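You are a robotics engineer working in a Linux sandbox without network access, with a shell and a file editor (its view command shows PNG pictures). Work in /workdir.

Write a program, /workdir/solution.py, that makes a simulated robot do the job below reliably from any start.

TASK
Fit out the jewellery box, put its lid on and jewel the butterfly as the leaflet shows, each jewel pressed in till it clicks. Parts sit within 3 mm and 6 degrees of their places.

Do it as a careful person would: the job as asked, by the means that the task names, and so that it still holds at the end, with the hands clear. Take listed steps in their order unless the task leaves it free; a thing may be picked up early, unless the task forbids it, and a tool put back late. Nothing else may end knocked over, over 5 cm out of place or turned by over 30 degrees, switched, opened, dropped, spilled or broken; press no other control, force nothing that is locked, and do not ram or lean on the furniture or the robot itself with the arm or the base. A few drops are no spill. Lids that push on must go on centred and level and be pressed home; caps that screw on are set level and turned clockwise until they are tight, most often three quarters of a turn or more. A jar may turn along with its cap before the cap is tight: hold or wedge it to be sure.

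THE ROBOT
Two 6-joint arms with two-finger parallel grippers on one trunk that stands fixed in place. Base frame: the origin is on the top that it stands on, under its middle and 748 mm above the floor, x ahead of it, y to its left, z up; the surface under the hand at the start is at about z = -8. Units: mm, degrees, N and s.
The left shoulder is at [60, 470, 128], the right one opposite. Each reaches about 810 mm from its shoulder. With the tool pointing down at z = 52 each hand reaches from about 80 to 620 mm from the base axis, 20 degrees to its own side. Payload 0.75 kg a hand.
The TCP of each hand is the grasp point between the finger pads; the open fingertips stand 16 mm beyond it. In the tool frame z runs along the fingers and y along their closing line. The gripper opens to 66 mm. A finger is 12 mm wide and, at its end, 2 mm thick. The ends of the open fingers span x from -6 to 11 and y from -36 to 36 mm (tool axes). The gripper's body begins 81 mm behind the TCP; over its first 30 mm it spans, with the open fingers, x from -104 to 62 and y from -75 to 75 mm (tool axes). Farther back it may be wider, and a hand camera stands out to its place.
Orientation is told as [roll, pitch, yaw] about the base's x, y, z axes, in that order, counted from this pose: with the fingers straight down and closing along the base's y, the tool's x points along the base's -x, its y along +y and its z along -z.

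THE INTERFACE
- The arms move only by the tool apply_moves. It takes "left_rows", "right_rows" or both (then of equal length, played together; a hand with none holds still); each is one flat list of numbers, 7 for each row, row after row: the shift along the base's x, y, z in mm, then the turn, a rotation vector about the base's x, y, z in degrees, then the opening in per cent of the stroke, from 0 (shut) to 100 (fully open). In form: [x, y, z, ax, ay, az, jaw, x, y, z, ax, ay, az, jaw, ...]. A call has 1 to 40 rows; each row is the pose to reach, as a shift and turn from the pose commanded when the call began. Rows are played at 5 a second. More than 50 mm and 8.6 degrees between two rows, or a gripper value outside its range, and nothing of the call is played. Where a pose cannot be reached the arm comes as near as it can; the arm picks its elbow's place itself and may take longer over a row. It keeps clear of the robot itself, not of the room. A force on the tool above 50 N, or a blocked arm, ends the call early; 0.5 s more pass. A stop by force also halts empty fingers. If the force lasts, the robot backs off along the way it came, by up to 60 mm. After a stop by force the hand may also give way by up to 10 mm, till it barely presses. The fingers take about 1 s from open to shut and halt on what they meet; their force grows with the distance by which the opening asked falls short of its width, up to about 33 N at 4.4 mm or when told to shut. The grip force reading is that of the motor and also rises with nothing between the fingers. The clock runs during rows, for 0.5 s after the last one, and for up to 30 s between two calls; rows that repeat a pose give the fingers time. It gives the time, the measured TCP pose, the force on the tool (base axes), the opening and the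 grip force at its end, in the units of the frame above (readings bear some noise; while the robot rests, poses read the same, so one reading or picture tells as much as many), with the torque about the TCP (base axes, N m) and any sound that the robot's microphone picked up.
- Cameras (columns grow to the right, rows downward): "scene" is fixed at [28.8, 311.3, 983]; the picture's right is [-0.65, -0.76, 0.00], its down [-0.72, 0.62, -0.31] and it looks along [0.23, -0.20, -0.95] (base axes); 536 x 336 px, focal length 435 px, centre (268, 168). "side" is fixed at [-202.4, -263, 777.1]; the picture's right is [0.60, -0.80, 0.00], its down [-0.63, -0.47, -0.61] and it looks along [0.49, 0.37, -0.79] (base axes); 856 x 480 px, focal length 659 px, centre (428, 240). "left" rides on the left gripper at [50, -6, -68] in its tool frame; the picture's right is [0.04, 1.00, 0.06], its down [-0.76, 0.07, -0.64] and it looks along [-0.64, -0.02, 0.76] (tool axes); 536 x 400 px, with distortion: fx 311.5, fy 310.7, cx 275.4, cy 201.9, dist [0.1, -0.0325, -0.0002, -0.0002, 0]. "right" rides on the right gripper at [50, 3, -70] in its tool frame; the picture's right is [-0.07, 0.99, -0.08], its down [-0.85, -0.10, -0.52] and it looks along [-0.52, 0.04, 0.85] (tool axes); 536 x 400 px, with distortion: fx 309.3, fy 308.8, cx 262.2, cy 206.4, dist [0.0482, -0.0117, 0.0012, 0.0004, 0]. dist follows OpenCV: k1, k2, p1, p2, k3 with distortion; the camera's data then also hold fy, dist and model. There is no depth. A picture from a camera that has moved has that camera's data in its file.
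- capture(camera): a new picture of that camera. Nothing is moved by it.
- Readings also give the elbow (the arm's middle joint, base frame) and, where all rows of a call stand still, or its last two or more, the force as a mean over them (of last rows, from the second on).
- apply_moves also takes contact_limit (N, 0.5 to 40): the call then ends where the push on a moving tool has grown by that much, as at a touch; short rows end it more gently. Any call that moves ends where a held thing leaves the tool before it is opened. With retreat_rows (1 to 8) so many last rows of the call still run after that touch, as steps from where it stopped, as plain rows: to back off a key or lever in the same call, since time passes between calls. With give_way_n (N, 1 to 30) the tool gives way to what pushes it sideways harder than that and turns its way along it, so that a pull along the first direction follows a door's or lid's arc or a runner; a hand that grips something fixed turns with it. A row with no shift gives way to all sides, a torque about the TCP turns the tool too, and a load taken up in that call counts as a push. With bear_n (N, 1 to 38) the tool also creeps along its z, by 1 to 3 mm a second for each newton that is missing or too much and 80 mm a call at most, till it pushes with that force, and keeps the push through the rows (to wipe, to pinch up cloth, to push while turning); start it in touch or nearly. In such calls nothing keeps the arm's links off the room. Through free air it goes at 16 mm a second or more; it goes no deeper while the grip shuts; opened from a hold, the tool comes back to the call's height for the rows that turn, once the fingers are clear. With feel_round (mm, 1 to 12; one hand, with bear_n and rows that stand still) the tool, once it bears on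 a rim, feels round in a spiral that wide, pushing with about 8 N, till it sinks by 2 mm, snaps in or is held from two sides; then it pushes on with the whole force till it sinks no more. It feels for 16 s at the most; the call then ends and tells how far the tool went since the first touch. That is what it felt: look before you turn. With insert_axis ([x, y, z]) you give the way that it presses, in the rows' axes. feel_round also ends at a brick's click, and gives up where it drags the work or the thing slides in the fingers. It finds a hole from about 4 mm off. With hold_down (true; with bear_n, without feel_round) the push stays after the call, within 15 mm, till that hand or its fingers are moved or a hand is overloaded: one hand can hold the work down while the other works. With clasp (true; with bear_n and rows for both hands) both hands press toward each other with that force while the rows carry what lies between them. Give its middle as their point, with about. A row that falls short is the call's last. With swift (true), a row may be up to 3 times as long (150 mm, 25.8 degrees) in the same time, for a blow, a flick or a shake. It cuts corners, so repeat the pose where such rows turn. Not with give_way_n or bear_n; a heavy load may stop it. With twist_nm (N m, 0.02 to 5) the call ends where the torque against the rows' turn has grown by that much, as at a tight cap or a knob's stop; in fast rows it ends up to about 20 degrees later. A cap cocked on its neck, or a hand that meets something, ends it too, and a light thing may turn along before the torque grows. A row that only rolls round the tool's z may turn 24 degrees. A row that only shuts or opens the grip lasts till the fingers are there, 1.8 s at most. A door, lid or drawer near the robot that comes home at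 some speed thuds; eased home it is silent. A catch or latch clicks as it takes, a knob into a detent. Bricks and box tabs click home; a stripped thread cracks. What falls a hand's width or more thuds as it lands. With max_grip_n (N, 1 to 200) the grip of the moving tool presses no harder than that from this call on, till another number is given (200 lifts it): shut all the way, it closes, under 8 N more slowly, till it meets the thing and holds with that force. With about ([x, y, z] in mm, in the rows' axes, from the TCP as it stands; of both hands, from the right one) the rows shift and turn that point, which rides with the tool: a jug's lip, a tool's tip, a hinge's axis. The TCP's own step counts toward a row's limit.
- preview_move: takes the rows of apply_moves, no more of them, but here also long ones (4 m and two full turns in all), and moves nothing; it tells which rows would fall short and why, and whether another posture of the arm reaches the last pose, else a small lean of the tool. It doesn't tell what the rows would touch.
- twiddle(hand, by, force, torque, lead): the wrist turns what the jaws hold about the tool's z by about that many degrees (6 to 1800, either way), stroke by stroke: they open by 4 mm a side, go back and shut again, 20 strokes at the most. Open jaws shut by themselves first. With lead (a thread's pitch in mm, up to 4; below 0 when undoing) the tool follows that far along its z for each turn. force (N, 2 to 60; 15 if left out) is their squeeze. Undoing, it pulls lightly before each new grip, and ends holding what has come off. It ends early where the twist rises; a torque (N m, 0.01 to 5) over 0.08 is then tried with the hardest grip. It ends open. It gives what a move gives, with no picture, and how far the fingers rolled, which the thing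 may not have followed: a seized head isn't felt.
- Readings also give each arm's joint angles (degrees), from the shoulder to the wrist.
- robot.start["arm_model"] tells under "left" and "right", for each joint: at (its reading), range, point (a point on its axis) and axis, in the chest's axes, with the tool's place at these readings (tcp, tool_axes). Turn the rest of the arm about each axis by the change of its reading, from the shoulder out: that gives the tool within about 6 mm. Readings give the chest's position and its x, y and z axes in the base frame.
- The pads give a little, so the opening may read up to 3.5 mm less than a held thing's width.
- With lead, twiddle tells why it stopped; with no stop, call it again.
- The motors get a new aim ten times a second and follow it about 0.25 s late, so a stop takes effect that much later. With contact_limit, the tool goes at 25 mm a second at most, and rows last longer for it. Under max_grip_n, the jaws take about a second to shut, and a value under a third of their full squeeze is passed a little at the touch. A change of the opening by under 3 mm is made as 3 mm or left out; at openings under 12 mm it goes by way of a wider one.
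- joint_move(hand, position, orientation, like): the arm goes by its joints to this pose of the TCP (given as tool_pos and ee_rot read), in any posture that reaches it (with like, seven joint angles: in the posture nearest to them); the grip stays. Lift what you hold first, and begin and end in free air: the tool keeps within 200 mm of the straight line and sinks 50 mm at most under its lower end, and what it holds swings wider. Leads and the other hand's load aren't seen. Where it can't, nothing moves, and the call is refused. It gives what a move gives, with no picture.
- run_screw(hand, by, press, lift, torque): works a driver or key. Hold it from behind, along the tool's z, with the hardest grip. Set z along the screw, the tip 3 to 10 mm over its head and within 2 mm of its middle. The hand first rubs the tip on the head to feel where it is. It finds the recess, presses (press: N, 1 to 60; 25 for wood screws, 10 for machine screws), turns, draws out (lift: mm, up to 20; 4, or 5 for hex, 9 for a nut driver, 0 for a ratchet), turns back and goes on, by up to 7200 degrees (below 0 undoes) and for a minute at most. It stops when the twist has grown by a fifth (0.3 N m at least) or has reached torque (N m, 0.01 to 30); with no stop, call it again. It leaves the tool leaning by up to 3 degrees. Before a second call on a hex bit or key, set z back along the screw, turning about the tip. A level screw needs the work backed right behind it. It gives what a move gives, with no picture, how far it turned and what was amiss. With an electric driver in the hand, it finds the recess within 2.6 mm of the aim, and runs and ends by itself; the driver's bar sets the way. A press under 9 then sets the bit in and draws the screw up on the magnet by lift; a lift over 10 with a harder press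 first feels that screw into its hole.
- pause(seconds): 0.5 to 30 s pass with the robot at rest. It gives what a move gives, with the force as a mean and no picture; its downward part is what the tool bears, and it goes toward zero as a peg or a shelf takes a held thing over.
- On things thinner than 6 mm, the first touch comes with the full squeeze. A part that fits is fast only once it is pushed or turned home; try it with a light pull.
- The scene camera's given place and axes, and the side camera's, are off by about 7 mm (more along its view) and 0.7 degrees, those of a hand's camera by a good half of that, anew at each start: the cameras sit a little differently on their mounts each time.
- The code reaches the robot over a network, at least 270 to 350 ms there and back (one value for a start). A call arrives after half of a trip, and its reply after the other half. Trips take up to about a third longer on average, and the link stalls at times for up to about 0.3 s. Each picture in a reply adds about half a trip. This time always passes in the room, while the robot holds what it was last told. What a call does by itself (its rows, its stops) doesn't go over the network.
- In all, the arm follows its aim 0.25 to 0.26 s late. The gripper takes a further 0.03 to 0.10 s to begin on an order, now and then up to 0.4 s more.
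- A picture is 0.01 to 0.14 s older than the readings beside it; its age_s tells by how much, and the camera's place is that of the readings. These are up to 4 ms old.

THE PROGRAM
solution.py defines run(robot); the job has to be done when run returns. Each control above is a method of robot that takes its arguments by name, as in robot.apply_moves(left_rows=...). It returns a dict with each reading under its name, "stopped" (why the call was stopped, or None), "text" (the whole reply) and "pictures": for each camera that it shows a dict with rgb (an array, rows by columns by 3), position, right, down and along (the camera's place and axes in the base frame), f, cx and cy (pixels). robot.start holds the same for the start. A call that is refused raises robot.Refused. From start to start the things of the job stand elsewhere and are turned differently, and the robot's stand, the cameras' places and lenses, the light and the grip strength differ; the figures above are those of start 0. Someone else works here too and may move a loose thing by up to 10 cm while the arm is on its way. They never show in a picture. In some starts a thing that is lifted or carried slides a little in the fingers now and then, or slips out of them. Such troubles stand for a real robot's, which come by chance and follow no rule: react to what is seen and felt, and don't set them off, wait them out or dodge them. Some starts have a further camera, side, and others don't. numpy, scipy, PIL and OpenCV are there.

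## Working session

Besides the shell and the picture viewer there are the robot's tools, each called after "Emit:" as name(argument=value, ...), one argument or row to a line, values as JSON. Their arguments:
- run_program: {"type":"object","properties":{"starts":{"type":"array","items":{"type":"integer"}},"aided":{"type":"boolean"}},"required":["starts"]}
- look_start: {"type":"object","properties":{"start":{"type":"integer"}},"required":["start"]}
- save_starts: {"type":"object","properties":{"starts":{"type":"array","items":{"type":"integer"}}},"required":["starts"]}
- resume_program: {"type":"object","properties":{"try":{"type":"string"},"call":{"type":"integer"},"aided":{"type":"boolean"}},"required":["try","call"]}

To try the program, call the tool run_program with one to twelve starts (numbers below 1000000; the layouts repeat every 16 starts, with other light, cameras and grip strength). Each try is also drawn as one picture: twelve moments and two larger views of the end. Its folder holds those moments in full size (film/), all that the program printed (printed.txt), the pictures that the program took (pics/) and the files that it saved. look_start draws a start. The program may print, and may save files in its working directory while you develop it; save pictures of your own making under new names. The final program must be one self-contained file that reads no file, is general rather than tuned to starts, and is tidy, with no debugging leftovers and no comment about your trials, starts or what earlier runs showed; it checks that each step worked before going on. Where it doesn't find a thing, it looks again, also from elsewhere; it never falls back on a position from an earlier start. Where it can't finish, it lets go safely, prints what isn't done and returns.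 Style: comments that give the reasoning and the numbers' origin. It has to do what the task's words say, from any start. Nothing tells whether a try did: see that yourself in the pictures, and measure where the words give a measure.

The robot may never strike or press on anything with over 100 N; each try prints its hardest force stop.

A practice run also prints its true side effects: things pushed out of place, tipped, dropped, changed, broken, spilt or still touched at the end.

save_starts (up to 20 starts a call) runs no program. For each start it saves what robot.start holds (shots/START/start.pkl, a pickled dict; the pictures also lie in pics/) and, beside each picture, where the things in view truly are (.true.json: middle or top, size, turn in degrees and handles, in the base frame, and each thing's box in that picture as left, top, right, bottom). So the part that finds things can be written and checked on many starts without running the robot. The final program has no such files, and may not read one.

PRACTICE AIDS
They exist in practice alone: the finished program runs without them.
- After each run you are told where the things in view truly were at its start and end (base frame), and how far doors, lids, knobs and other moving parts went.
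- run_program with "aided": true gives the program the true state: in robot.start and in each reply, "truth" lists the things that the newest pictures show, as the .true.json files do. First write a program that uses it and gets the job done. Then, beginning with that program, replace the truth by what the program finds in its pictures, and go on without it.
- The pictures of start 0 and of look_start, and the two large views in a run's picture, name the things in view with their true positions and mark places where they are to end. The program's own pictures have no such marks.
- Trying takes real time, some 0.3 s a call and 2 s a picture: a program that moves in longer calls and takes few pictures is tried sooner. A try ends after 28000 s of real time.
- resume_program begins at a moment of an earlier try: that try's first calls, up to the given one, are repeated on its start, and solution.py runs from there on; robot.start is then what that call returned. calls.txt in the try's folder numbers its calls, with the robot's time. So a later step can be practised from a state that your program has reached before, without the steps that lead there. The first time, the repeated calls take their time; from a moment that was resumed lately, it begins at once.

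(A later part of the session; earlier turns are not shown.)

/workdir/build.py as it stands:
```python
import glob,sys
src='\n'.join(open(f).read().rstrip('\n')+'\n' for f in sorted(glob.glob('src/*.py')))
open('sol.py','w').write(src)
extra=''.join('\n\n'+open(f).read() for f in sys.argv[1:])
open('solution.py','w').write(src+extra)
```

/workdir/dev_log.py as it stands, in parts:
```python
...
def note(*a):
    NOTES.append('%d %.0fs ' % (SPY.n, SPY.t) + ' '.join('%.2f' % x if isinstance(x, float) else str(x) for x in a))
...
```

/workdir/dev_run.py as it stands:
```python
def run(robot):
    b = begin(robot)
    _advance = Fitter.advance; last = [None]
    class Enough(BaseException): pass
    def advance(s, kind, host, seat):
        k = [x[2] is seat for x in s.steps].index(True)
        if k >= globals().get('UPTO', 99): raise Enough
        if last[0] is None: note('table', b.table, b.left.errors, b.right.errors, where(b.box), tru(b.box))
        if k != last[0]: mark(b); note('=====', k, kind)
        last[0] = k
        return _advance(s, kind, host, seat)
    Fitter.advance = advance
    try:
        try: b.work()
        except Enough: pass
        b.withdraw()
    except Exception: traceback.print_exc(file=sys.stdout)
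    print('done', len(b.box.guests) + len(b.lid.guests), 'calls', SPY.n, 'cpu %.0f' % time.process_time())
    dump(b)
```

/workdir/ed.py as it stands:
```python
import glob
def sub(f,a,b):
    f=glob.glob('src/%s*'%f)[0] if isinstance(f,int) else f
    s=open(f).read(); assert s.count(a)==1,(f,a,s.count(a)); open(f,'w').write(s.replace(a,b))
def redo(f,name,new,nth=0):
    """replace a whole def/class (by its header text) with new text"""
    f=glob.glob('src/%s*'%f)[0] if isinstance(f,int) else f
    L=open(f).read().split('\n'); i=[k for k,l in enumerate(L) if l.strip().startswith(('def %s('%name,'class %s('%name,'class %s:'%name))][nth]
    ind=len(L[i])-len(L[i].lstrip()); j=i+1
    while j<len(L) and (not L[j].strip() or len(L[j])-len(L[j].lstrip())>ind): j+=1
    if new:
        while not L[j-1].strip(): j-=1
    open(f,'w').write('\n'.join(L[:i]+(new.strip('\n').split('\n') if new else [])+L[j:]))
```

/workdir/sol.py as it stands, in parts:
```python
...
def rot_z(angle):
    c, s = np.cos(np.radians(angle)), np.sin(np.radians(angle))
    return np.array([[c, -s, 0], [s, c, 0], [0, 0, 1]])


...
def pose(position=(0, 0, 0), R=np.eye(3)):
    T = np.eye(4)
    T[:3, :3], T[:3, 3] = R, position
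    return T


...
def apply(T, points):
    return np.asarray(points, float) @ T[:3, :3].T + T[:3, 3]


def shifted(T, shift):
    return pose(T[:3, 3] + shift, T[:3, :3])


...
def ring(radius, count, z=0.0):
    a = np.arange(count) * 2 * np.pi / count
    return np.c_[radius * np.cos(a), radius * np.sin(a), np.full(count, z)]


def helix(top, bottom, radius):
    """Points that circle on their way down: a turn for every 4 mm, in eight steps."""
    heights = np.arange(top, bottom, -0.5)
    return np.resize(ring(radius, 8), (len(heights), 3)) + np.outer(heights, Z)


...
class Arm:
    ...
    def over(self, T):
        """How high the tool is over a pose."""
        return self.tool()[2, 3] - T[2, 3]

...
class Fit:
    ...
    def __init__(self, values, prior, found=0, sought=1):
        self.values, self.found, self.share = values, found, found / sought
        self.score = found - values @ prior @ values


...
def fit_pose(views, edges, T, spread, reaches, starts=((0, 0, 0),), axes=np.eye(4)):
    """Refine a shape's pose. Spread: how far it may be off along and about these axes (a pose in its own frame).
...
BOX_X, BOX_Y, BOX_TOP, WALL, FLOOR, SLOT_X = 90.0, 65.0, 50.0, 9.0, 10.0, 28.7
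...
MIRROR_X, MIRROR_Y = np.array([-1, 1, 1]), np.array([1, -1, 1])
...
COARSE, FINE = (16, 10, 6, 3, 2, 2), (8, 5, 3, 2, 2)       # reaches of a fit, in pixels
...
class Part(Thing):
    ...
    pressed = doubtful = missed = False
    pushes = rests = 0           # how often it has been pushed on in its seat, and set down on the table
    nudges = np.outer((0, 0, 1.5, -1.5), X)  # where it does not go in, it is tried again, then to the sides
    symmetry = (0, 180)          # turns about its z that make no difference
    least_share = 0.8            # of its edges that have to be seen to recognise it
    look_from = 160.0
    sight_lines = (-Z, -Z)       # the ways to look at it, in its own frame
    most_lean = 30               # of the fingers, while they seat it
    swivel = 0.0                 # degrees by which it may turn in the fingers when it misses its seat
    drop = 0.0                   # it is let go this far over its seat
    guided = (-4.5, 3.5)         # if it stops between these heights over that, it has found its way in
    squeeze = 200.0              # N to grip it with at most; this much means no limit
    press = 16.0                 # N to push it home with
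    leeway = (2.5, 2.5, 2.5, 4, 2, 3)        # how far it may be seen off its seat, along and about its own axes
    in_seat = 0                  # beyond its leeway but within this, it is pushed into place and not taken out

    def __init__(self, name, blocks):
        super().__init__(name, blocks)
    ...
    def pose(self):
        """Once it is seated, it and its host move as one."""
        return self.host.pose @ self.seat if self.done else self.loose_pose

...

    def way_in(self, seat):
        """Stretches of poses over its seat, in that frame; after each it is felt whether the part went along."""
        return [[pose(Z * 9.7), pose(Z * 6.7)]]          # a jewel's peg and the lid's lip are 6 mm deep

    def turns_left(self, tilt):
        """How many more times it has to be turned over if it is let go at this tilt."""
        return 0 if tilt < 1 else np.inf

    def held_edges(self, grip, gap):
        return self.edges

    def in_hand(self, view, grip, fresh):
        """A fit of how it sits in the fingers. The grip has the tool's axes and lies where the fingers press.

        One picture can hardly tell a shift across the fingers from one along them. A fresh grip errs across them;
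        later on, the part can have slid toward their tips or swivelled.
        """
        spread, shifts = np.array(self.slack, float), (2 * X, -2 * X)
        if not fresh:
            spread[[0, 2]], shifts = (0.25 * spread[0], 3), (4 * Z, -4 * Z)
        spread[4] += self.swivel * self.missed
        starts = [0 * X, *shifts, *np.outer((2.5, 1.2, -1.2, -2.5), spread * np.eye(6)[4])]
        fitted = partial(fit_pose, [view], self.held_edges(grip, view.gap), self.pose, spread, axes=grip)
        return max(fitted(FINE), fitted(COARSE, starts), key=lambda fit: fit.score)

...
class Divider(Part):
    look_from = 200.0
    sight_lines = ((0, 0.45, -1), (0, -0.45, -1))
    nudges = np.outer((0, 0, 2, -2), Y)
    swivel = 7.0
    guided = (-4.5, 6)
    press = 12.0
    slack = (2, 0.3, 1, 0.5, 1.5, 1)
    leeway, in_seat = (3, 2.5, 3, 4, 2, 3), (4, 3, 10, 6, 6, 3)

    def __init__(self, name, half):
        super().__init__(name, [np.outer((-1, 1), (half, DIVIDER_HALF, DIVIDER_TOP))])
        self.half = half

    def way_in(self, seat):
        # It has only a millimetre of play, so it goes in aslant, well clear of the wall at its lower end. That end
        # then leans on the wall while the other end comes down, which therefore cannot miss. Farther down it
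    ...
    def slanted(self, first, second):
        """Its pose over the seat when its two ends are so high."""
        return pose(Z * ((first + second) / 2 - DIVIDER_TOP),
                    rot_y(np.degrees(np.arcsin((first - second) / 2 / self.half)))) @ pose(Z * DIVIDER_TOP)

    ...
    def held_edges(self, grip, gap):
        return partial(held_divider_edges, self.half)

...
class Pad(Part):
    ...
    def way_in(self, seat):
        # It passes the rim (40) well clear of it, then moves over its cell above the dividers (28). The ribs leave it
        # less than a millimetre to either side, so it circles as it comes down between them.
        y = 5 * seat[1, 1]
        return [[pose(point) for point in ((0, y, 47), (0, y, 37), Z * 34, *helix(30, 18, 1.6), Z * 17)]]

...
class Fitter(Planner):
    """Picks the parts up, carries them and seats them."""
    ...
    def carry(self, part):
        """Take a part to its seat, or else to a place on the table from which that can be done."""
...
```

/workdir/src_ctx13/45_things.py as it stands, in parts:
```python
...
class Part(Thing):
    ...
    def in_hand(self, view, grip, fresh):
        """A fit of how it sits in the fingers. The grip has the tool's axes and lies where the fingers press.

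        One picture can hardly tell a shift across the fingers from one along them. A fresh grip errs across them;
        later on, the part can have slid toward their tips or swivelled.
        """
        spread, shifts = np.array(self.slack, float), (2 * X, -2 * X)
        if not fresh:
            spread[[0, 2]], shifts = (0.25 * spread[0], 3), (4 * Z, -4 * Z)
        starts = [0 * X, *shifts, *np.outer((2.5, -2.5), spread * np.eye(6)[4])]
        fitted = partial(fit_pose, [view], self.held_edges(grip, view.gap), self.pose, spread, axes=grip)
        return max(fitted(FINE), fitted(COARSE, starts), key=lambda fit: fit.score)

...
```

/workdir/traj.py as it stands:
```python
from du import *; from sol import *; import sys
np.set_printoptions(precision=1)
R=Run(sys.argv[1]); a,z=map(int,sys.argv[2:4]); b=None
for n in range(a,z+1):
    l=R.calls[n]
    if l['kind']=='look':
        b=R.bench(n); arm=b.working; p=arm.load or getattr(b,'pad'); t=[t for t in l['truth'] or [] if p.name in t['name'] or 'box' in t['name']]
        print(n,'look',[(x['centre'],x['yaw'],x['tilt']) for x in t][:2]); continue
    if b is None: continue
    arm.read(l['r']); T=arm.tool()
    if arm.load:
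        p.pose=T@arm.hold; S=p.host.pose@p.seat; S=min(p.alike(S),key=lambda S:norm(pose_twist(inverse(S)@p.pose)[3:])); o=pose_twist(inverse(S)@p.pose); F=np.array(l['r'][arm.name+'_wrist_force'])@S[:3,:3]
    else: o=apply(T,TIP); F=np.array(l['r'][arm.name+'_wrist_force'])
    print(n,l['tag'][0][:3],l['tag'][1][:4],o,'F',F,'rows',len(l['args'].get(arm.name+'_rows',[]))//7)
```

```bash
cd /workdir && export OMP_NUM_THREADS=1 && python3 - <<'E'
from ed import *
sub(45,'''    swivel = 0.0                 # degrees by which it may turn in the fingers when it misses its seat
''','')
sub(45,'''        spread[4] += self.swivel * self.missed
        starts = [0 * X, *shifts, *np.outer((2.5, 1.2, -1.2, -2.5), spread * np.eye(6)[4])]
''','''        starts = [0 * X, *shifts, *np.outer((2.5, -2.5), spread * np.eye(6)[4])]
''')
sub(45,'''    swivel = 7.0
''','')
sub(45,'''    slack = (2, 0.3, 1, 0.5, 1.5, 1)
''','')
sub(45,'''    def held_edges(self, grip, gap):
        return partial(held_divider_edges, self.half)''','''    def in_hand(self, view, grip, fresh):
        """Its narrow grip lets it turn far when it misses its slots. Its ends are easily mistaken, hence many starts."""
        across, along, swivel = (2, 1, 1.5) if fresh else (1.5, 3, 8) if self.missed else (0.6, 2, 2)
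        fits = [fit_pose([view], partial(held_divider_edges, self.half), self.pose, (across, 0.3, along, 0.5, swivel, 1),
                         FINE, [(x, 0, z, 0, pitch)], grip)
                for x, z in ((0, 0), (across, 0), (-across, 0), (0, 1.5 * along), (0, -1.5 * along))
                for pitch in np.arange(-2.5 * swivel, 2.6 * swivel, 2.5)]
        return max(fits, key=lambda fit: fit.score - 0.7 * fit.found / fit.share)''')
E
python3 build.py dev_log.py dev_run.py; time python3 t101.py new all | grep -E "z-?[2-9]\.[0-9]|\*|divider"
```

```text
033_start208 short -22.0 -10 0.90 t0.6/0 z0.0 | 0.73 t1.4/2 z-0.2 | 0.69 t0.3/2 z-0.6 | *0.86 t26.9/27 z-1.6 | *0.84 t28.1/27 z-2.5 | *0.88 t23.9/22 z-2.5
033_start209 long  0.0 20 0.99 t1.4/0 z0.0 | 0.87 t3.2/4 z-0.1 | 0.95 t3.1/4 z-0.3 | *0.97 t7.7/7 z0.1 | *0.98 t13.7/7 z0.9
033_start211 long  0.0 0 0.96 t0.5/0 z0.0 | 0.91 t3.5/4 z0.0 | 0.93 t3.2/4 z0.7 | *0.89 t1.7/3 z-5.4 | *0.96 t3.7/4 z0.0 | *0.91 t18.9/18 z-0.9 | *0.93 t19.1/18 z-1.0 | *0.96 t15.3/15 z-1.0
037_start225 short -22.0 -10 1.00 t0.6/0 z0.0 | 1.00 t4.3/4 z0.2 | 0.98 t3.9/3 z0.2 | *1.00 t8.9/8 z-0.1 | *1.00 t4.9/4 z-0.2
037_start233 short -22.0 -10 1.00 t0.6/0 z0.0 | 1.00 t3.8/4 z0.8 | 1.00 t4.7/4 z-0.1 | *1.00 t3.4/4 z-0.4 | *0.98 t3.3/4 z-0.9 | *1.00 t6.8/7 z-1.0 | *0.98 t2.7/3 z-0.2 | *1.00 t15.1/16 z-0.4 | *1.00 t15.0/16 z-0.8 | *1.00 t18.9/19 z-1.1
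037_start234 short -22.0 0 1.00 t0.5/0 z0.0 | 1.00 t4.5/4 z-1.1 | 1.00 t4.3/3 z-0.9 | *0.98 t17.3/18 z-2.1 | *0.98 t17.7/18 z-2.1 | *0.89 t21.9/22 z-1.4
037_start234 short -22.0 0 0.98 t0.4/0 z0.0 | 1.00 t4.2/4 z-0.5 | 1.00 t4.1/3 z-0.7 | *0.98 t1.9/2 z-0.4 | *0.97 t1.6/2 z-0.2 | *0.98 t16.8/17 z-0.6 | *1.00 t16.8/17 z-1.0 | *0.89 t25.7/26 z-1.5
037_start234 short 28.0 0 1.00 t0.1/0 z0.0 | 1.00 t4.4/4 z-0.3 | 1.00 t4.5/4 z-0.5 | *1.00 t3.8/2 z-2.7 | *1.00 t2.1/2 z-1.9 | *1.00 t10.8/12 z-2.8 | *1.00 t11.8/12 z-1.1
037_start234 short 16.0 20 1.00 t22.2/22 z0.0 | 1.00 t4.2/4 z-0.7 | 1.00 t4.4/4 z-1.3 | *1.00 t13.9/18 z-3.6 | *1.00 t14.9/17 z-2.6 | *1.00 t16.3/18 z-2.5 | *1.00 t16.2/18 z-1.8 | *1.00 t16.2/18 z-2.2 | *1.00 t16.5/18 z-2.7 | *1.00 t21.8/23 z-1.8
('long divider', False) 50 [-0.6  0.2] [0.92 0.55] [3.62 1.49]
('short divider', False) 108 [ 0.47 -0.21] [0.48 0.56] [1.67 1.95]
('short divider', True) 31 [-0.49 -1.51] [1.16 0.94] [4.1  3.59]
('long divider', True) 7 [ 1.15 -1.05] [2.39 1.91] [6.7  5.44]
real	0m57.839s
user	0m57.720s
sys	0m0.080s
```

```bash
cd /workdir && export OMP_NUM_THREADS=1 && python3 - <<'E'
from ed import *
sub(30,"        self.values, self.found, self.share = values, found, found / sought","        self.values, self.found, self.sought, self.share = values, found, sought, found / sought")
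redo(45,'in_hand','''    def in_hand(self, view, grip, fresh):
        """It may swivel far when it misses its slots. Its ends are easily mistaken for other edges, so many starts."""
        across, along, swivel = (2, 1, 1.5) if fresh else (1.5, 3, 8) if self.missed else (0.6, 2, 2)
        edges, spread = partial(held_divider_edges, self.half), (across, 0.3, along, 0.5, swivel, 1)
        fits = [fit_pose([view], edges, self.pose, spread, FINE, [(x, 0, z, 0, pitch)], grip)
                for x, z in ((0, 0), (across, 0), (-across, 0), (0, 1.5 * along), (0, -1.5 * along))
                for pitch in np.arange(-2.5 * swivel, 2.6 * swivel, 2.5)]
        return max(fits, key=lambda fit: fit.score - 0.7 * fit.sought)       # or else one that the fingers hide less wins
''',1)
redo(45,'way_in','''    def way_in(self, seat):
        # It has only a millimetre of play, so it goes in aslant, well clear of the wall at its lower end. That end
        # then leans on the wall, under the rim (40), while the other comes down, which therefore cannot miss.
        # Circling and twisting, the ends find their slots (28) one after the other. Then it is level, or it would wedge.
        entry = [(5, 0, 58), (4.5, 0, 50), (-3, 0, 44), (-3, 0, 37)]
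        way = [shifted(self.slanted(np.interp(z, (18, 22, 31, 37, 44), (0, 1, -7, -5, -11)), 0), (x, y, z))
               @ pose(R=rot_z(0.8 * x * (20 < z < 37))) for x, y, z in (*entry, *helix(36.6, 13, 2, 3) * MIRROR_X)]
        return [way[:28], way[28:48], way[48:]]
''',1)
redo(10,'helix','''def helix(top, bottom, radius, pitch):
    """Points that circle on their way down, eight to a turn."""
    heights = np.arange(top, bottom, -pitch / 8)
    return np.resize(ring(radius, 8), (len(heights), 3)) + np.outer(heights, Z)
''')
sub(45,"helix(30, 18, 1.6)","helix(30, 18, 1.6, 4)")
E
cat > dev_div.py <<'E'
UPTO = 3
def old_way(self, seat):
    rim = BOX_TOP - FLOOR
    entry = [(4.8, 0, rim + 16), (4.8, 0, rim + 12), (-3.6, 0, rim), (-3.6, 0, rim - 3)]
    way = [shifted(self.slanted(np.interp(z, (rim - 17, rim - 3), (0, -8)), 0), (x, y, z))
           for x, y, z in (*entry, *helix(rim - 3.5, rim - 27, 2, 4) * MIRROR_X)]
    return [way[:20], way[20:36], way[36:]]
WAYS = dict(A=old_way, B=Divider.way_in)
ERR = [(1.5, 1.2, 1.1), (-1.5, -1.2, -1.1), (-1.5, 1.2, -1.1), (1.5, -1.2, 1.1), (0, 0, 1.8), (0, 0, -1.8)]
PLAN = {0: [(v, e) for e in ((1.5, 1.2, -0.9), (-1.5, -1.2, 0.9)) for v in 'AB'], 1: [], 2: [(v, e) for e in ERR for v in 'AB']}
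ST = dict(trial=None, first=True, rounds=None)
_Counter = Counter
def Counter():
    ST['rounds'] = _Counter(); return ST['rounds']
def way_in(self, seat):
    k = len(BENCH.box.guests)
    if PLAN[k] and ST['first']:
        ST['trial'] = v, (x, y, a) = PLAN[k].pop(0); ST['first'] = False
        ST['way'] = [[pose((x, y, 0), rot_z(a)) @ T for T in s] for s in WAYS[v](self, seat)]
        return ST['way']
    return WAYS['B'](self, seat)
Divider.way_in = way_in
_gone = Fitter.gone_in
def gone_in(s, arm, end, tries):
    h = arm.over(end); r = _gone(s, arm, end, tries)
    note('TRIAL' if ST['trial'] else 'RETRY', len(s.box.guests), ST['trial'], r, h)
    if ST['trial']: ST['way'][:] = WAYS['B'](arm.load, None); ST['trial'] = None
    return r
Fitter.gone_in = gone_in
_accept = Fitter.accept
def accept(s, part):
    ST['first'] = True; ST['rounds'].clear(); s.failures = []; part.rests = 0
    if PLAN[len(s.box.guests)]: return s.carry(part)
    _accept(s, part)
Fitter.accept = accept
E
python3 build.py dev_log.py dev_div.py dev_run.py; python3 -c "
from sol import *
d=Divider('s',55.5)
for s in WAYS['B'](d,None):
    print(len(s))
    for T in s[:5]+s[-1:]: print(apply(T,[(-55.5,0,-14),(55.5,0,-14)]).ravel())
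"
```

```text
Traceback (most recent call last):
  File "<string>", line 4, in <module>
    for s in WAYS['B'](d,None):
             ^^^^
NameError: name 'WAYS' is not defined
```

```bash
cd /workdir && export OMP_NUM_THREADS=1 && cat build.py; python3 -c "
from solution import *
d=Divider('s',55.5)
for s in WAYS['B'](d,None):
    print(len(s))
    for T in s[:5]+s[-1:]: print(apply(T,[(-55.5,0,-14),(55.5,0,-14)]).ravel())
"
```

```text
import glob,sys
src='\n'.join(open(f).read().rstrip('\n')+'\n' for f in sorted(glob.glob('src/*.py')))
open('sol.py','w').write(src)
extra=''.join('\n\n'+open(f).read() for f in sys.argv[1:])
open('solution.py','w').write(src+extra)
28
[-50.2   0.   33.   60.2   0.   44. ]
[-50.7   0.   25.   59.7   0.   36. ]
[-58.2   0.   19.   52.2   0.   30. ]
[-58.4   0.   18.   52.4   0.   23. ]
[-57.4   1.5  17.5  53.4  -1.5  22.6]
[-56.9  -0.3   9.7  54.   -2.5  14. ]
20
[-57.4   1.5   9.6  53.4  -1.5  13.6]
[-56.9   2.5   9.6  54.    0.3  13.2]
[-55.5   2.    9.5  55.5   2.   12.9]
[-54.1   0.3   9.5  56.9   2.5  12.5]
[-53.5  -1.5   9.5  57.5   1.5  12.1]
[-54.1   0.3   7.1  56.9   2.5   6.5]
19
[-53.5  -1.5   6.6  57.5   1.5   6.1]
[-54.1  -1.4   6.2  56.9  -1.4   5.7]
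[-55.5  -2.    5.7  55.5  -2.    5.4]
[-56.9  -1.4   5.2  54.1  -1.4   5. ]
[-57.5   0.    4.8  53.5   0.    4.6]
[-55.5  -2.   -0.6  55.5  -2.   -0.6]
```

Emit:
run_program(
  starts=[234,233,225,211,208,94],
  aided=true,
)

```text
start 234: the program ran to its end; ended at 2114 s after 827 calls; force stops 0; side effects: none; picture: runs/038_start234/film.png
truly, at the start (base frame, mm): walnut jewellery box middle [213.0, 184.0, 24.0], turned -85.0 degrees; butterfly lid middle [285.0, 423.0, 18.0], turned -106.0 degrees; long divider middle [294.0, -84.0, 24.0], turned 86.0 degrees; short divider middle [326.0, -44.0, 24.0], turned 88.0 degrees; short divider middle [356.0, -45.0, 24.0], turned 88.0 degrees; purple ring pad middle [332.0, -142.0, 26.0], turned -178.0 degrees; large teal jewel middle [167.0, 32.0, 10.0], turned -16.0 degrees; large teal jewel middle [296.0, 49.0, 10.0], turned -174.0 degrees; small pink jewel middle [280.0, -239.0, 8.0], turned 172.0 degrees; small pink jewel middle [250.0, 39.0, 9.0], turned -36.0 degrees; small blue jewel middle [247.0, -125.0, 14.0], turned -124.0 degrees; small blue jewel middle [206.0, -81.0, 14.0], turned -5.0 degrees; large purple jewel middle [203.0, -165.0, 15.0], turned 110.0 degrees; large purple jewel middle [250.0, -41.0, 15.0], turned 21.0 degrees; small teal jewel middle [208.0, -39.0, 14.0], turned 71.0 degrees; small teal jewel middle [245.0, -167.0, 14.0], turned -23.0 degrees
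truly, at the end (base frame, mm): walnut jewellery box middle [210.0, 177.0, 24.0], turned -86.0 degrees; butterfly lid middle [285.0, 423.0, 18.0], turned -106.0 degrees; long divider middle [210.0, 177.0, 23.0], turned -86.0 degrees; short divider middle [208.0, 206.0, 23.0], turned 4.0 degrees; short divider middle [212.0, 148.0, 23.0], turned -176.0 degrees; purple ring pad middle [332.0, -142.0, 26.0], turned -179.0 degrees; large teal jewel middle [167.0, 32.0, 10.0], turned -16.0 degrees; large teal jewel middle [296.0, 49.0, 10.0], turned -174.0 degrees; small pink jewel middle [280.0, -239.0, 8.0], turned 172.0 degrees; small pink jewel middle [250.0, 39.0, 9.0], turned -36.0 degrees; small blue jewel middle [247.0, -125.0, 14.0], turned -124.0 degrees; small blue jewel middle [207.0, -81.0, 14.0], turned -5.0 degrees; large purple jewel middle [204.0, -165.0, 15.0], turned 110.0 degrees; large purple jewel middle [250.0, -41.0, 15.0], turned 21.0 degrees; small teal jewel middle [208.0, -39.0, 14.0], turned 71.0 degrees; small teal jewel middle [246.0, -167.0, 14.0], turned -24.0 degrees
done 3 calls 827 cpu 56

start 233: the program ran to its end; ended at 2176 s after 883 calls; force stops 0; side effects: none; picture: runs/038_start233/film.png
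truly, at the start (base frame, mm): walnut jewellery box middle [348.0, 143.0, 18.0], turned -179.0 degrees; butterfly lid middle [345.0, 353.0, 11.0], turned 56.0 degrees; long divider middle [332.0, -59.0, 18.0], turned 86.0 degrees; short divider middle [365.0, -19.0, 18.0], turned 86.0 degrees; short divider middle [407.0, -16.0, 18.0], turned 85.0 degrees; purple ring pad middle [374.0, -128.0, 20.0], turned 63.0 degrees; large teal jewel middle [289.0, -14.0, 9.0], turned 126.0 degrees; large teal jewel middle [286.0, -56.0, 9.0], turned 59.0 degrees; small pink jewel middle [212.0, -118.0, 2.0], turned -155.0 degrees; small pink jewel middle [284.0, -98.0, 8.0], turned 144.0 degrees; small blue jewel middle [244.0, -53.0, 8.0], turned 3.0 degrees; small blue jewel middle [343.0, -194.0, 3.0], turned -178.0 degrees; large purple jewel middle [239.0, -137.0, 9.0], turned 164.0 degrees; large purple jewel middle [250.0, 30.0, 9.0], turned -175.0 degrees; small teal jewel middle [292.0, 28.0, 8.0], turned 17.0 degrees; small teal jewel middle [247.0, -11.0, 8.0], turned -35.0 degrees
truly, at the end (base frame, mm): walnut jewellery box middle [346.0, 147.0, 18.0], turned -176.0 degrees; butterfly lid middle [345.0, 353.0, 11.0], turned 56.0 degrees; long divider middle [346.0, 147.0, 17.0], turned -176.0 degrees; short divider middle [317.0, 145.0, 17.0], turned 94.0 degrees; short divider middle [375.0, 149.0, 17.0], turned -86.0 degrees; purple ring pad middle [374.0, -128.0, 20.0], turned 63.0 degrees; large teal jewel middle [289.0, -14.0, 9.0], turned 126.0 degrees; large teal jewel middle [286.0, -56.0, 9.0], turned 59.0 degrees; small pink jewel middle [212.0, -118.0, 2.0], turned -155.0 degrees; small pink jewel middle [284.0, -98.0, 8.0], turned 144.0 degrees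; small blue jewel middle [245.0, -53.0, 8.0], turned 3.0 degrees; small blue jewel middle [343.0, -194.0, 3.0], turned -178.0 degrees; large purple jewel middle [239.0, -137.0, 9.0], turned 164.0 degrees; large purple jewel middle [250.0, 30.0, 9.0], turned -175.0 degrees; small teal jewel middle [292.0, 28.0, 8.0], turned 17.0 degrees; small teal jewel middle [247.0, -11.0, 8.0], turned -35.0 degrees
the short divider has swivelled in the fingers; looking again
done 3 calls 883 cpu 59

start 225: the program ran to its end; ended at 2052 s after 844 calls; force stops 0; side effects: none; picture: runs/038_start225/film.png
truly, at the start (base frame, mm): walnut jewellery box middle [312.0, 174.0, 23.0], turned 175.0 degrees; butterfly lid middle [324.0, 387.0, 16.0], turned -46.0 degrees; long divider middle [306.0, -86.0, 23.0], turned 81.0 degrees; short divider middle [356.0, -48.0, 23.0], turned 86.0 degrees; short divider middle [398.0, -56.0, 23.0], turned 86.0 degrees; purple ring pad middle [389.0, -180.0, 25.0], turned -61.0 degrees; large teal jewel middle [282.0, 41.0, 8.0], turned 176.0 degrees; large teal jewel middle [280.0, -42.0, 13.0], turned 167.0 degrees; small pink jewel middle [203.0, -126.0, 6.0], turned 53.0 degrees; small pink jewel middle [327.0, 40.0, 8.0], turned -40.0 degrees; small blue jewel middle [274.0, -126.0, 13.0], turned 117.0 degrees; small blue jewel middle [297.0, -198.0, 8.0], turned 60.0 degrees; large purple jewel middle [247.0, -193.0, 8.0], turned -45.0 degrees; large purple jewel middle [277.0, -84.0, 13.0], turned 26.0 degrees; small teal jewel middle [238.0, -39.0, 13.0], turned 108.0 degrees; small teal jewel middle [414.0, -56.0, 8.0], turned 24.0 degrees
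truly, at the end (base frame, mm): walnut jewellery box middle [312.0, 181.0, 23.0], turned -179.0 degrees; butterfly lid middle [324.0, 387.0, 16.0], turned -46.0 degrees; long divider middle [312.0, 181.0, 22.0], turned -180.0 degrees; short divider middle [283.0, 180.0, 22.0], turned -89.0 degrees; short divider middle [342.0, 181.0, 22.0], turned 90.0 degrees; purple ring pad middle [389.0, -180.0, 25.0], turned -61.0 degrees; large teal jewel middle [282.0, 41.0, 8.0], turned 176.0 degrees; large teal jewel middle [280.0, -42.0, 13.0], turned 167.0 degrees; small pink jewel middle [203.0, -126.0, 6.0], turned 53.0 degrees; small pink jewel middle [327.0, 40.0, 8.0], turned -40.0 degrees; small blue jewel middle [274.0, -126.0, 13.0], turned 117.0 degrees; small blue jewel middle [297.0, -198.0, 8.0], turned 60.0 degrees; large purple jewel middle [247.0, -193.0, 8.0], turned -45.0 degrees; large purple jewel middle [277.0, -84.0, 13.0], turned 26.0 degrees; small teal jewel middle [238.0, -39.0, 13.0], turned 108.0 degrees; small teal jewel middle [414.0, -56.0, 8.0], turned 24.0 degrees
the short divider has swivelled in the fingers; looking again
done 3 calls 844 cpu 57

start 211: the program ran to its end; ended at 3441 s after 1272 calls; force stops 0; side effects: none; picture: runs/038_start211/film.png
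truly, at the start (base frame, mm): walnut jewellery box middle [291.0, 21.0, 19.0], turned -154.0 degrees; butterfly lid middle [212.0, 249.0, 12.0], turned -12.0 degrees; long divider middle [323.0, -256.0, 19.0], turned 95.0 degrees; short divider middle [349.0, -211.0, 19.0], turned 95.0 degrees; short divider middle [378.0, -209.0, 19.0], turned 95.0 degrees; purple ring pad middle [377.0, -304.0, 21.0], turned 97.0 degrees; large teal jewel middle [229.0, -129.0, 4.0], turned 102.0 degrees; large teal jewel middle [277.0, -260.0, 9.0], turned -87.0 degrees; small pink jewel middle [231.0, -223.0, 9.0], turned 17.0 degrees; small pink jewel middle [239.0, -306.0, 9.0], turned 93.0 degrees; small blue jewel middle [269.0, -177.0, 9.0], turned 46.0 degrees; small blue jewel middle [285.0, -344.0, 9.0], turned 178.0 degrees; large purple jewel middle [243.0, -348.0, 9.0], turned 152.0 degrees; large purple jewel middle [273.0, -219.0, 9.0], turned 146.0 degrees; small teal jewel middle [281.0, -302.0, 9.0], turned 4.0 degrees; small teal jewel middle [235.0, -264.0, 9.0], turned 104.0 degrees
truly, at the end (base frame, mm): walnut jewellery box middle [312.0, 33.0, 19.0], turned -152.0 degrees; butterfly lid middle [212.0, 249.0, 12.0], turned -12.0 degrees; long divider middle [312.0, 33.0, 18.0], turned 28.0 degrees; short divider middle [337.0, 47.0, 18.0], turned 118.0 degrees; short divider middle [286.0, 20.0, 18.0], turned 118.0 degrees; purple ring pad middle [377.0, -304.0, 21.0], turned 97.0 degrees; large teal jewel middle [229.0, -129.0, 4.0], turned 102.0 degrees; large teal jewel middle [277.0, -260.0, 9.0], turned -87.0 degrees; small pink jewel middle [231.0, -223.0, 9.0], turned 17.0 degrees; small pink jewel middle [239.0, -306.0, 9.0], turned 93.0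 degrees; small blue jewel middle [269.0, -177.0, 9.0], turned 46.0 degrees; small blue jewel middle [285.0, -344.0, 9.0], turned 178.0 degrees; large purple jewel middle [243.0, -348.0, 9.0], turned 152.0 degrees; large purple jewel middle [273.0, -219.0, 9.0], turned 146.0 degrees; small teal jewel middle [281.0, -302.0, 9.0], turned 3.0 degrees; small teal jewel middle [235.0, -264.0, 9.0], turned 104.0 degrees
the short divider does not go in; looking again
the short divider does not go in; looking again
done 3 calls 1272 cpu 84

start 208: the program ran to its end; ended at 2309 s after 926 calls; force stops 0; side effects: none; picture: runs/038_start208/film.png
truly, at the start (base frame, mm): walnut jewellery box middle [338.0, 182.0, 17.0], turned -143.0 degrees; butterfly lid middle [277.0, 400.0, 10.0], turned 4.0 degrees; long divider middle [343.0, -77.0, 17.0], turned 97.0 degrees; short divider middle [368.0, -31.0, 17.0], turned 97.0 degrees; short divider middle [398.0, -28.0, 17.0], turned 97.0 degrees; purple ring pad middle [397.0, -137.0, 18.0], turned -96.0 degrees; large teal jewel middle [246.0, -4.0, 7.0], turned 81.0 degrees; large teal jewel middle [293.0, -40.0, 7.0], turned 119.0 degrees; small pink jewel middle [302.0, -124.0, 7.0], turned -120.0 degrees; small pink jewel middle [256.0, -87.0, 7.0], turned -37.0 degrees; small blue jewel middle [277.0, 46.0, 1.0], turned -121.0 degrees; small blue jewel middle [288.0, 1.0, 7.0], turned -81.0 degrees; large purple jewel middle [221.0, -186.0, 2.0], turned 109.0 degrees; large purple jewel middle [298.0, -82.0, 7.0], turned -164.0 degrees; small teal jewel middle [261.0, -129.0, 7.0], turned -123.0 degrees; small teal jewel middle [307.0, -166.0, 7.0], turned -96.0 degrees
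truly, at the end (base frame, mm): walnut jewellery box middle [353.0, 166.0, 17.0], turned -145.0 degrees; butterfly lid middle [277.0, 400.0, 10.0], turned 4.0 degrees; long divider middle [353.0, 166.0, 16.0], turned 35.0 degrees; short divider middle [329.0, 150.0, 16.0], turned 125.0 degrees; short divider middle [377.0, 182.0, 16.0], turned -55.0 degrees; purple ring pad middle [397.0, -137.0, 18.0], turned -96.0 degrees; large teal jewel middle [246.0, -4.0, 7.0], turned 81.0 degrees; large teal jewel middle [293.0, -41.0, 7.0], turned 119.0 degrees; small pink jewel middle [303.0, -124.0, 7.0], turned -120.0 degrees; small pink jewel middle [256.0, -87.0, 7.0], turned -37.0 degrees; small blue jewel middle [277.0, 46.0, 1.0], turned -121.0 degrees; small blue jewel middle [288.0, 1.0, 7.0], turned -81.0 degrees; large purple jewel middle [221.0, -186.0, 2.0], turned 109.0 degrees; large purple jewel middle [298.0, -82.0, 7.0], turned -164.0 degrees; small teal jewel middle [261.0, -129.0, 7.0], turned -123.0 degrees; small teal jewel middle [308.0, -166.0, 7.0], turned -96.0 degrees
the short divider has swivelled in the fingers; looking again
done 3 calls 926 cpu 61

start 94: the program ran to its end; ended at 2372 s after 944 calls; force stops 0; side effects: none; picture: runs/038_start94/film.png
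truly, at the start (base frame, mm): walnut jewellery box middle [274.0, 239.0, 22.0], turned -85.0 degrees; butterfly lid middle [312.0, 539.0, 15.0], turned -177.0 degrees; long divider middle [289.0, -22.0, 22.0], turned 84.0 degrees; short divider middle [334.0, 8.0, 22.0], turned 86.0 degrees; short divider middle [353.0, 13.0, 22.0], turned 84.0 degrees; purple ring pad middle [348.0, -122.0, 23.0], turned -148.0 degrees; large teal jewel middle [210.0, 70.0, 12.0], turned -63.0 degrees; large teal jewel middle [243.0, -18.0, 12.0], turned -89.0 degrees; small pink jewel middle [202.0, -13.0, 12.0], turned -6.0 degrees; small pink jewel middle [263.0, 110.0, 7.0], turned -6.0 degrees; small blue jewel middle [239.0, -59.0, 12.0], turned 144.0 degrees; small blue jewel middle [294.0, -135.0, 5.0], turned -112.0 degrees; large purple jewel middle [203.0, -131.0, 7.0], turned -110.0 degrees; large purple jewel middle [248.0, 24.0, 12.0], turned -11.0 degrees; small teal jewel middle [197.0, -55.0, 12.0], turned -147.0 degrees; small teal jewel middle [206.0, 28.0, 12.0], turned 38.0 degrees
truly, at the end (base frame, mm): walnut jewellery box middle [265.0, 231.0, 22.0], turned -80.0 degrees; butterfly lid middle [312.0, 539.0, 15.0], turned -177.0 degrees; long divider middle [265.0, 231.0, 21.0], turned -79.0 degrees; short divider middle [270.0, 202.0, 21.0], turned -170.0 degrees; short divider middle [260.0, 259.0, 21.0], turned -170.0 degrees; purple ring pad middle [348.0, -122.0, 23.0], turned -148.0 degrees; large teal jewel middle [210.0, 70.0, 12.0], turned -63.0 degrees; large teal jewel middle [243.0, -18.0, 12.0], turned -89.0 degrees; small pink jewel middle [201.0, -13.0, 12.0], turned -6.0 degrees; small pink jewel middle [263.0, 110.0, 7.0], turned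 -6.0 degrees; small blue jewel middle [239.0, -59.0, 12.0], turned 144.0 degrees; small blue jewel middle [294.0, -135.0, 5.0], turned -112.0 degrees; large purple jewel middle [203.0, -131.0, 7.0], turned -110.0 degrees; large purple jewel middle [248.0, 24.0, 12.0], turned -11.0 degrees; small teal jewel middle [197.0, -55.0, 12.0], turned -147.0 degrees; small teal jewel middle [206.0, 28.0, 12.0], turned 38.0 degrees
the short divider has swivelled in the fingers; looking again
the short divider has swivelled in the fingers; looking again
the short divider has swivelled in the fingers; looking again
done 3 calls 944 cpu 64
```

```bash
cd /workdir; for f in runs/038_*/notes.txt; do echo -n "$f: "; grep -E "TRIAL|RETRY" $f | sed -E "s/^([0-9]+) [0-9]+s TRIAL (.) \('(.)'.* (True|False) (.*)/\3\2\4\5@\1/; s/.*RETRY (.) None (True|False) (.*)/(r\2\3)/; s/True[-0-9.@]*/+/; s/False/-FAIL/" | tr '\n' ' '; echo; done
```

```text
runs/038_start208/notes.txt: A0+ B0+ A0-FAIL18.23@234 (r+) B0+ (r+) A2-FAIL18.81@387 (r+) B2+ A2+ B2+ A2-FAIL28.24@554 (r+) B2-FAIL23.63@643 (r+) A2+ B2+ A2+ B2+ A2-FAIL23.53@846 (r+) B2-FAIL19.60@896 (r+) 
runs/038_start211/notes.txt: A0+ B0-FAIL20.65@186 (r+) A0-FAIL-5.05@243 (r+) B0-FAIL20.37@296 (r+) (r+) A2-FAIL-5.35@409 (r+) B2-FAIL-5.29@472 (r-FAIL-4.57) (r-FAIL19.94) (r-FAIL21.25) (r+) A2-FAIL-8.98@621 (r-FAIL-6.20) (r+) B2-FAIL17.30@696 (r+) A2+ B2+ A2-FAIL29.13@838 (r+) B2+ A2+ B2-FAIL21.86@981 (r-FAIL-5.61) (r-FAIL-5.88) (r-FAIL21.85) (r-FAIL-5.16) (r-FAIL-4.69) (r+) A2-FAIL16.12@1168 (r+) B2-FAIL8.58@1224 (r-FAIL17.54) (r+) 
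runs/038_start225/notes.txt: A0+ B0+ A0+ B0+ (r+) A2-FAIL20.35@345 (r+) B2+ A2-FAIL20.15@430 (r+) B2+ A2+ B2+ A2+ B2+ A2+ B2+ A2-FAIL23.76@741 (r+) B2+ 
runs/038_start233/notes.txt: A0+ B0+ A0+ B0+ (r+) A2+ B2+ A2-FAIL20.37@441 (r+) B2-FAIL27.38@494 (r+) A2+ B2-FAIL22.16@580 (r+) A2+ B2+ A2+ B2+ A2+ B2+ 
runs/038_start234/notes.txt: A0+ B0+ A0+ B0+ (r+) A2-FAIL18.63@346 (r+) B2+ A2+ B2+ A2-FAIL33.14@505 (r+) B2+ A2+ B2+ A2-FAIL19.01@670 (r+) B2-FAIL-4.57@727 (r+) A2+ B2+ 
runs/038_start94/notes.txt: A0+ B0+ A0-FAIL21.71@218 (r+) B0+ (r+) A2+ B2+ A2-FAIL19.79@430 (r+) B2+ A2-FAIL19.92@553 (r+) B2+ A2+ B2+ A2-FAIL20.86@754 (r+) B2+ A2+ B2-FAIL17.89@915 (r+) 
```

```bash
cd /workdir && export OMP_NUM_THREADS=1; head -5 runs/038_start211/notes.txt | cut -c1-420; grep -E "plan|TRIAL|RETRY|press" runs/038_start211/notes.txt | cut -c1-110 | head -40; awk '$1>=380 && $1<=545' runs/038_start211/notes.txt | cut -c1-180; python3 traj.py 038_start211 395 411
```

```text
73 183s adjust True 28
73 183s find_clasp [0. 0. 0. 0. 0. 0. 0. 0. 0. 0. 0. 2. 0. 0. 0. 0. 0. 2. 0. 0. 0.]
116 305s inspect right True ['ring pad'] [ 378.7 -304.7   21.2] y-83 t1 TRUE purple ri [ 377 -304   21] y97 t0 
116 305s take_stock board [ 308.6 -258.1   -5. ] y-85 t0; long divider [ 324.7 -256.8   19.7] y95 t0; short divider [ 380.6 -209.8   19.5] y95 t0; short divider [ 350.8 -212.6   19.6] y95 t0 [ 277 -263]2 [ 273 -221]1 [ 229 -128]2 [ 243 -352]1 [ 239 -309]1 [ 231 -223]1 [ 235 -267]2 [ 271 -178]1 [ 285 -348]1 [ 281 -305]2 [ 302 -452]5 [453 -45]1 [527 -37]2 [523  33]5 [457   4]1 [511   6]3
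116 305s table -5.68 [-0.1 -0.1  0.2  0.9 -1.9 -1.  -1.3 -0.1  0.8  0.1 -0.   0.   1.2  0.2 -0.6  0.2  0.1  0. ] [-0.5 -0.  -0.9  1.2  1.1 -2.3  1.  -0.5 -1.2  0.2  0.5 -0.1  1.  -0.1 -0.1 -0.1  0.2 -0. ] [293.6  20.9  -5.7] y-154 t0 TRUE walnut je [291  21  19] y-154 t0
120 313s plan right lean 0 at [0. 0. 4.] cost 0.04 open 14.00 direct 0.1s
156 397s press push 13.30 off [-1.8 -0.6 -8.1] clicks 0
156 397s TRIAL 0 ('A', (1.5, 1.2, -0.9)) True -3.94
164 422s plan left lean 0 at [0. 0. 4.] cost 0.04 open 14.00 direct 0.1s
186 489s TRIAL 0 ('B', (1.5, 1.2, -0.9)) False 20.65
206 545s press push 12.00 off [-0.6 -0.4 -1.1] clicks 0
206 545s RETRY 0 None True 1.04
213 560s plan left lean 0 at [0. 0. 4.] cost 0.05 open 14.00 direct 0.1s
243 629s TRIAL 0 ('A', (-1.5, -1.2, 0.9)) False -5.05
266 692s press push 14.00 off [-0.5 -0.6 -4.5] clicks 0
266 692s RETRY 0 None True -1.94
273 707s plan left lean 0 at [0. 0. 4.] cost 0.05 open 14.00 direct 0.1s
296 776s TRIAL 0 ('B', (-1.5, -1.2, 0.9)) False 20.37
319 838s press push 13.90 off [ 0.3  2.2 -5.3] clicks 0
319 838s RETRY 0 None True -4.04
332 871s plan right lean 0 at [-22.   0.   4.] cost 0.02 open 14.00 direct 0.2s
364 950s press push 11.20 off [-1.5  0.6 -7. ] clicks 0
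364 950s RETRY 1 None True -4.15
377 990s plan right lean 0 at [-22.   0.   4.] cost 0.03 open 14.00 direct 0.1s
409 1065s TRIAL 2 ('A', (1.5, 1.2, 1.1)) False -5.35
434 1136s press push 14.10 off [-0.5  1.7 -6.5] clicks 0
434 1136s RETRY 2 None True -4.09
441 1157s plan right lean 0 at [-22.   0.   4.] cost 0.06 open 14.00 direct 0.2s
472 1243s TRIAL 2 ('B', (1.5, 1.2, 1.1)) False -5.29
491 1300s RETRY 2 None False -4.57
508 1358s RETRY 2 None False 19.94
521 1404s RETRY 2 None False 21.25
546 1460s plan left lean 0 at [-22.   0.   4.] cost 0.16 open 14.00 direct 0.2s
578 1541s press push 12.30 off [-0.1  0.5 -5.3] clicks 0
578 1541s RETRY 2 None True -2.20
585 1558s plan right lean 0 at [-22.   0.   4.] cost 0.01 open 14.00 direct 0.2s
621 1649s TRIAL 2 ('A', (-1.5, -1.2, -1.1)) False -8.98
642 1711s RETRY 2 None False -6.20
663 1771s press push 15.00 off [ 0.4  0.9 -1.9] clicks 0
663 1771s RETRY 2 None True -1.12
670 1794s plan left lean 0 at [-22.   0.   4.] cost 0.04 open 14.00 direct 0.2s
696 1865s TRIAL 2 ('B', (-1.5, -1.2, -1.1)) False 17.30
718 1925s press push 13.60 off [-0.   0.3 -5.8] clicks 0
718 1925s RETRY 2 None True -2.80
725 1941s plan right lean 0 at [-22.   0.   4.] cost 0.04 open 14.00 direct 0.2s
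381 998s track short divider 3 True 1.00/68 [ 0.   0.3 -0.4 -0.  -0.   0. ]
383 1001s track short divider 1 True 1.00/68 [0.2 0.1 0.1 0.  0.  0.1]
386 1009s lower from [0.3 0.9 0.1] to [0.3 0.9 0.1] push 4.50
388 1010s check_hold gap 3.00 1.00/65 [-0.1 -0.   0.7 -0.2 -0.3  0.1]  slid [-1.  -0.   0.1] [-0.2 -0.2  0.1] TRUE short div [ 349 -211   19] y96 t0
391 1018s check_hold gap 3.00 1.00/65 [ 0.1  0.  -0.1  0.2 -0.   0.1]  slid [-0.9 -0.1  0. ] [-0.  -0.2  0.1] TRUE short div [309  39 110] y117 t4
391 1018s track box 3 True 0.98/180 [-0.4  0.5  0.1 -0.   0.  -0. ]
393 1021s check_hold gap 3.00 1.00/65 [-0.  -0.   0.   0.1 -0.  -0. ]  slid [-1.  -0.1  0. ] [ 0.  -0.2  0.1] TRUE short div [313  38  75] y117 t4
393 1021s track box 1 True 0.97/146 [ 0.1 -0.1 -0.  -0.   0.   0.1]
408 1064s lower from [ 1.7 -0.5 10. ] to [-1.3  0.5 -5.4] push 13.70
409 1065s TRIAL 2 ('A', (1.5, 1.2, 1.1)) False -5.35
412 1073s check_hold gap 3.00 1.00/67 [ 1.4  0.  -5.2  0.   0.2  0. ]  slid [ 0.5 -0.1 -5.1] [0.1 0.  0.2] TRUE short div [314  36 119] y116 t5
412 1073s track box 3 True 0.99/192 [ 0.6  0.8 -0.1 -0.   0.   0.3]
414 1076s check_hold gap 3.00 1.00/67 [ 0. -0.  0. -0.  0. -0.]  slid [ 0.5 -0.1 -5.1] [0.1 0.  0.1] TRUE short div [315  39  77] y116 t5
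414 1076s track box 1 True 0.94/131 [-0.   0.1  0.3 -0.   0.  -0. ]
431 1132s lower from [ 0.3 -1.3 10.8] to [-0.7 -0.1 -4.1] push 13.60
434 1136s press push 14.10 off [-0.5  1.7 -6.5] clicks 0
434 1136s RETRY 2 None True -4.09
441 1157s track box 3 True 0.91/612 [ 0.1 -0.7 -0.4 -0.   0.  -0. ]
441 1157s in_host 1.00/117 [ 0.6 -0.1 -0.  -0.  -0.  -0. ]
441 1157s inspect left True ['short div'] [318.5  33.7  18.2] y-64 t0 TRUE short div [316  35  18] y116 t0 off [ 0.6 -0.1 -0.  -0.  -0.  -0. ]
441 1157s plan right lean 0 at [-22.   0.   4.] cost 0.06 open 14.00 direct 0.2s
446 1174s track short divider 3 True 1.00/68 [ 0.1  2.7 -0.7 -0.  -0.   0. ]
448 1177s track short divider 1 True 1.00/68 [-0.   0.1  0.1  0.   0.  -0. ]
452 1188s lower from [ 0.5 -0.6 -0.1] to [ 0.5 -0.6 -0.1] push 3.90
454 1190s check_hold gap 3.00 0.84/56 [-0.5 -0.  -0.2  0.  -0.4  0.1]  slid [-1.8 -0.1 -1.3] [ 0.  -0.6  0.1] TRUE short div [316  35  18] y116 t0
457 1197s check_hold gap 3.00 1.00/67 [ 2.3  0.  -0.2  0.   0.1  0.1]  slid [ 0.6 -0.1 -1.5] [ 0.1 -0.5  0.2] TRUE short div [315  37 116] y117 t5
457 1197s track box 3 True 0.98/187 [ 0.3 -0.2  0.2 -0.  -0.  -0.3]
459 1200s check_hold gap 3.00 1.00/67 [ 0.  -0.  -0.   0.   0.1 -0. ]  slid [ 0.6 -0.1 -1.5] [ 0.1 -0.4  0.1] TRUE short div [312  39  79] y117 t5
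459 1200s track box 1 True 0.99/138 [ 0.2 -0.1 -0.  -0.  -0.   0. ]
471 1242s lower from [ 0.9 -0.9  8.7] to [-1.  -0.3 -5.3] push 12.70
472 1243s TRIAL 2 ('B', (1.5, 1.2, 1.1)) False -5.29
475 1250s check_hold gap 3.00 1.00/67 [ 1.1  0.  -5.2  0.  -0.4  0. ]  slid [ 1.7 -0.1 -6.9] [ 0.1 -0.8  0.2] TRUE short div [315  35 119] y116 t5
475 1250s track box 3 True 0.98/187 [-0.   0.1  0.  -0.   0.   0.7]
477 1254s check_hold gap 3.00 1.00/67 [ 0.  0. -0. -0.  0. -0.]  slid [ 1.7 -0.1 -6.9] [ 0.  -0.8  0.1] TRUE short div [314  37  75] y117 t5
477 1254s track box 1 True 0.94/127 [ 0.2  0.1  0.3 -0.   0.   0.1]
490 1298s lower from [-0.7 -0.8 10.5] to [-1.9 -0.5 -4.6] push 13.00
491 1300s RETRY 2 None False -4.57
494 1307s check_hold gap 3.00 1.00/67 [ 1.   0.  -4.5 -0.  -0.1  0. ]  slid [  2.7  -0.  -11.3] [-0.  -0.9  0.1] TRUE short div [314  37 119] y117 t5
494 1307s track box 3 True 0.99/182 [ 1.5  0.6 -0.4 -0.  -0.   0.2]
496 1311s check_hold gap 3.00 1.00/67 [0.  0.  0.1 0.  0.  0. ]  slid [  2.7  -0.  -11.3] [ 0.  -0.9  0.2] TRUE short div [316  39  76] y117 t5
496 1311s track box 1 True 0.94/114 [ 0.   0.   0.2 -0.   0.  -0. ]
508 1358s RETRY 2 None False 19.94
511 1364s check_hold gap 3.00 0.90/61 [ 0.1 -0.   1.2  0.1 -3.6 -0. ]  slid [  3.1  -0.  -11.3] [ 0.1 -4.5  0.1] TRUE short div [316  38 118] y117 t9
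511 1364s track box 3 True 0.98/178 [ 0.2 -1.2  0.1 -0.   0.  -0.8]
513 1368s check_hold gap 3.00 0.93/51 [-0.1  0.  -0.9  0.  -0.6  0. ]  slid [  3.1  -0.  -12.3] [ 0.1 -5.1  0.1] TRUE short div [316  36  78] y116 t6
513 1368s track box 1 True 0.98/117 [ 0.4  0.2  0.2  0.   0.  -0.1]
521 1404s RETRY 2 None False 21.25
522 1408s TROUBLE the short divider does not go in
525 1416s check_hold gap 3.00 1.00/68 [ 0.3 -0.  -2.2 -0.   4.1 -0. ]  slid [  3.1  -0.  -13.2] [ 0.1 -1.   0.1] TRUE short div [128 -70  34] y0 t4
531 1428s lower from [-0.4  0.6  5.7] to [ 0.2 -1.2 -3.6] push 13.20
542 1452s track box 4 True 0.92/625 [ 0.2  0.1 -0.2  0.   0.  -0. ]
542 1452s locate box [296.3  21.1  -5.9] y-155 t0 TRUE walnut je [293  22  19] y-155 t0
```

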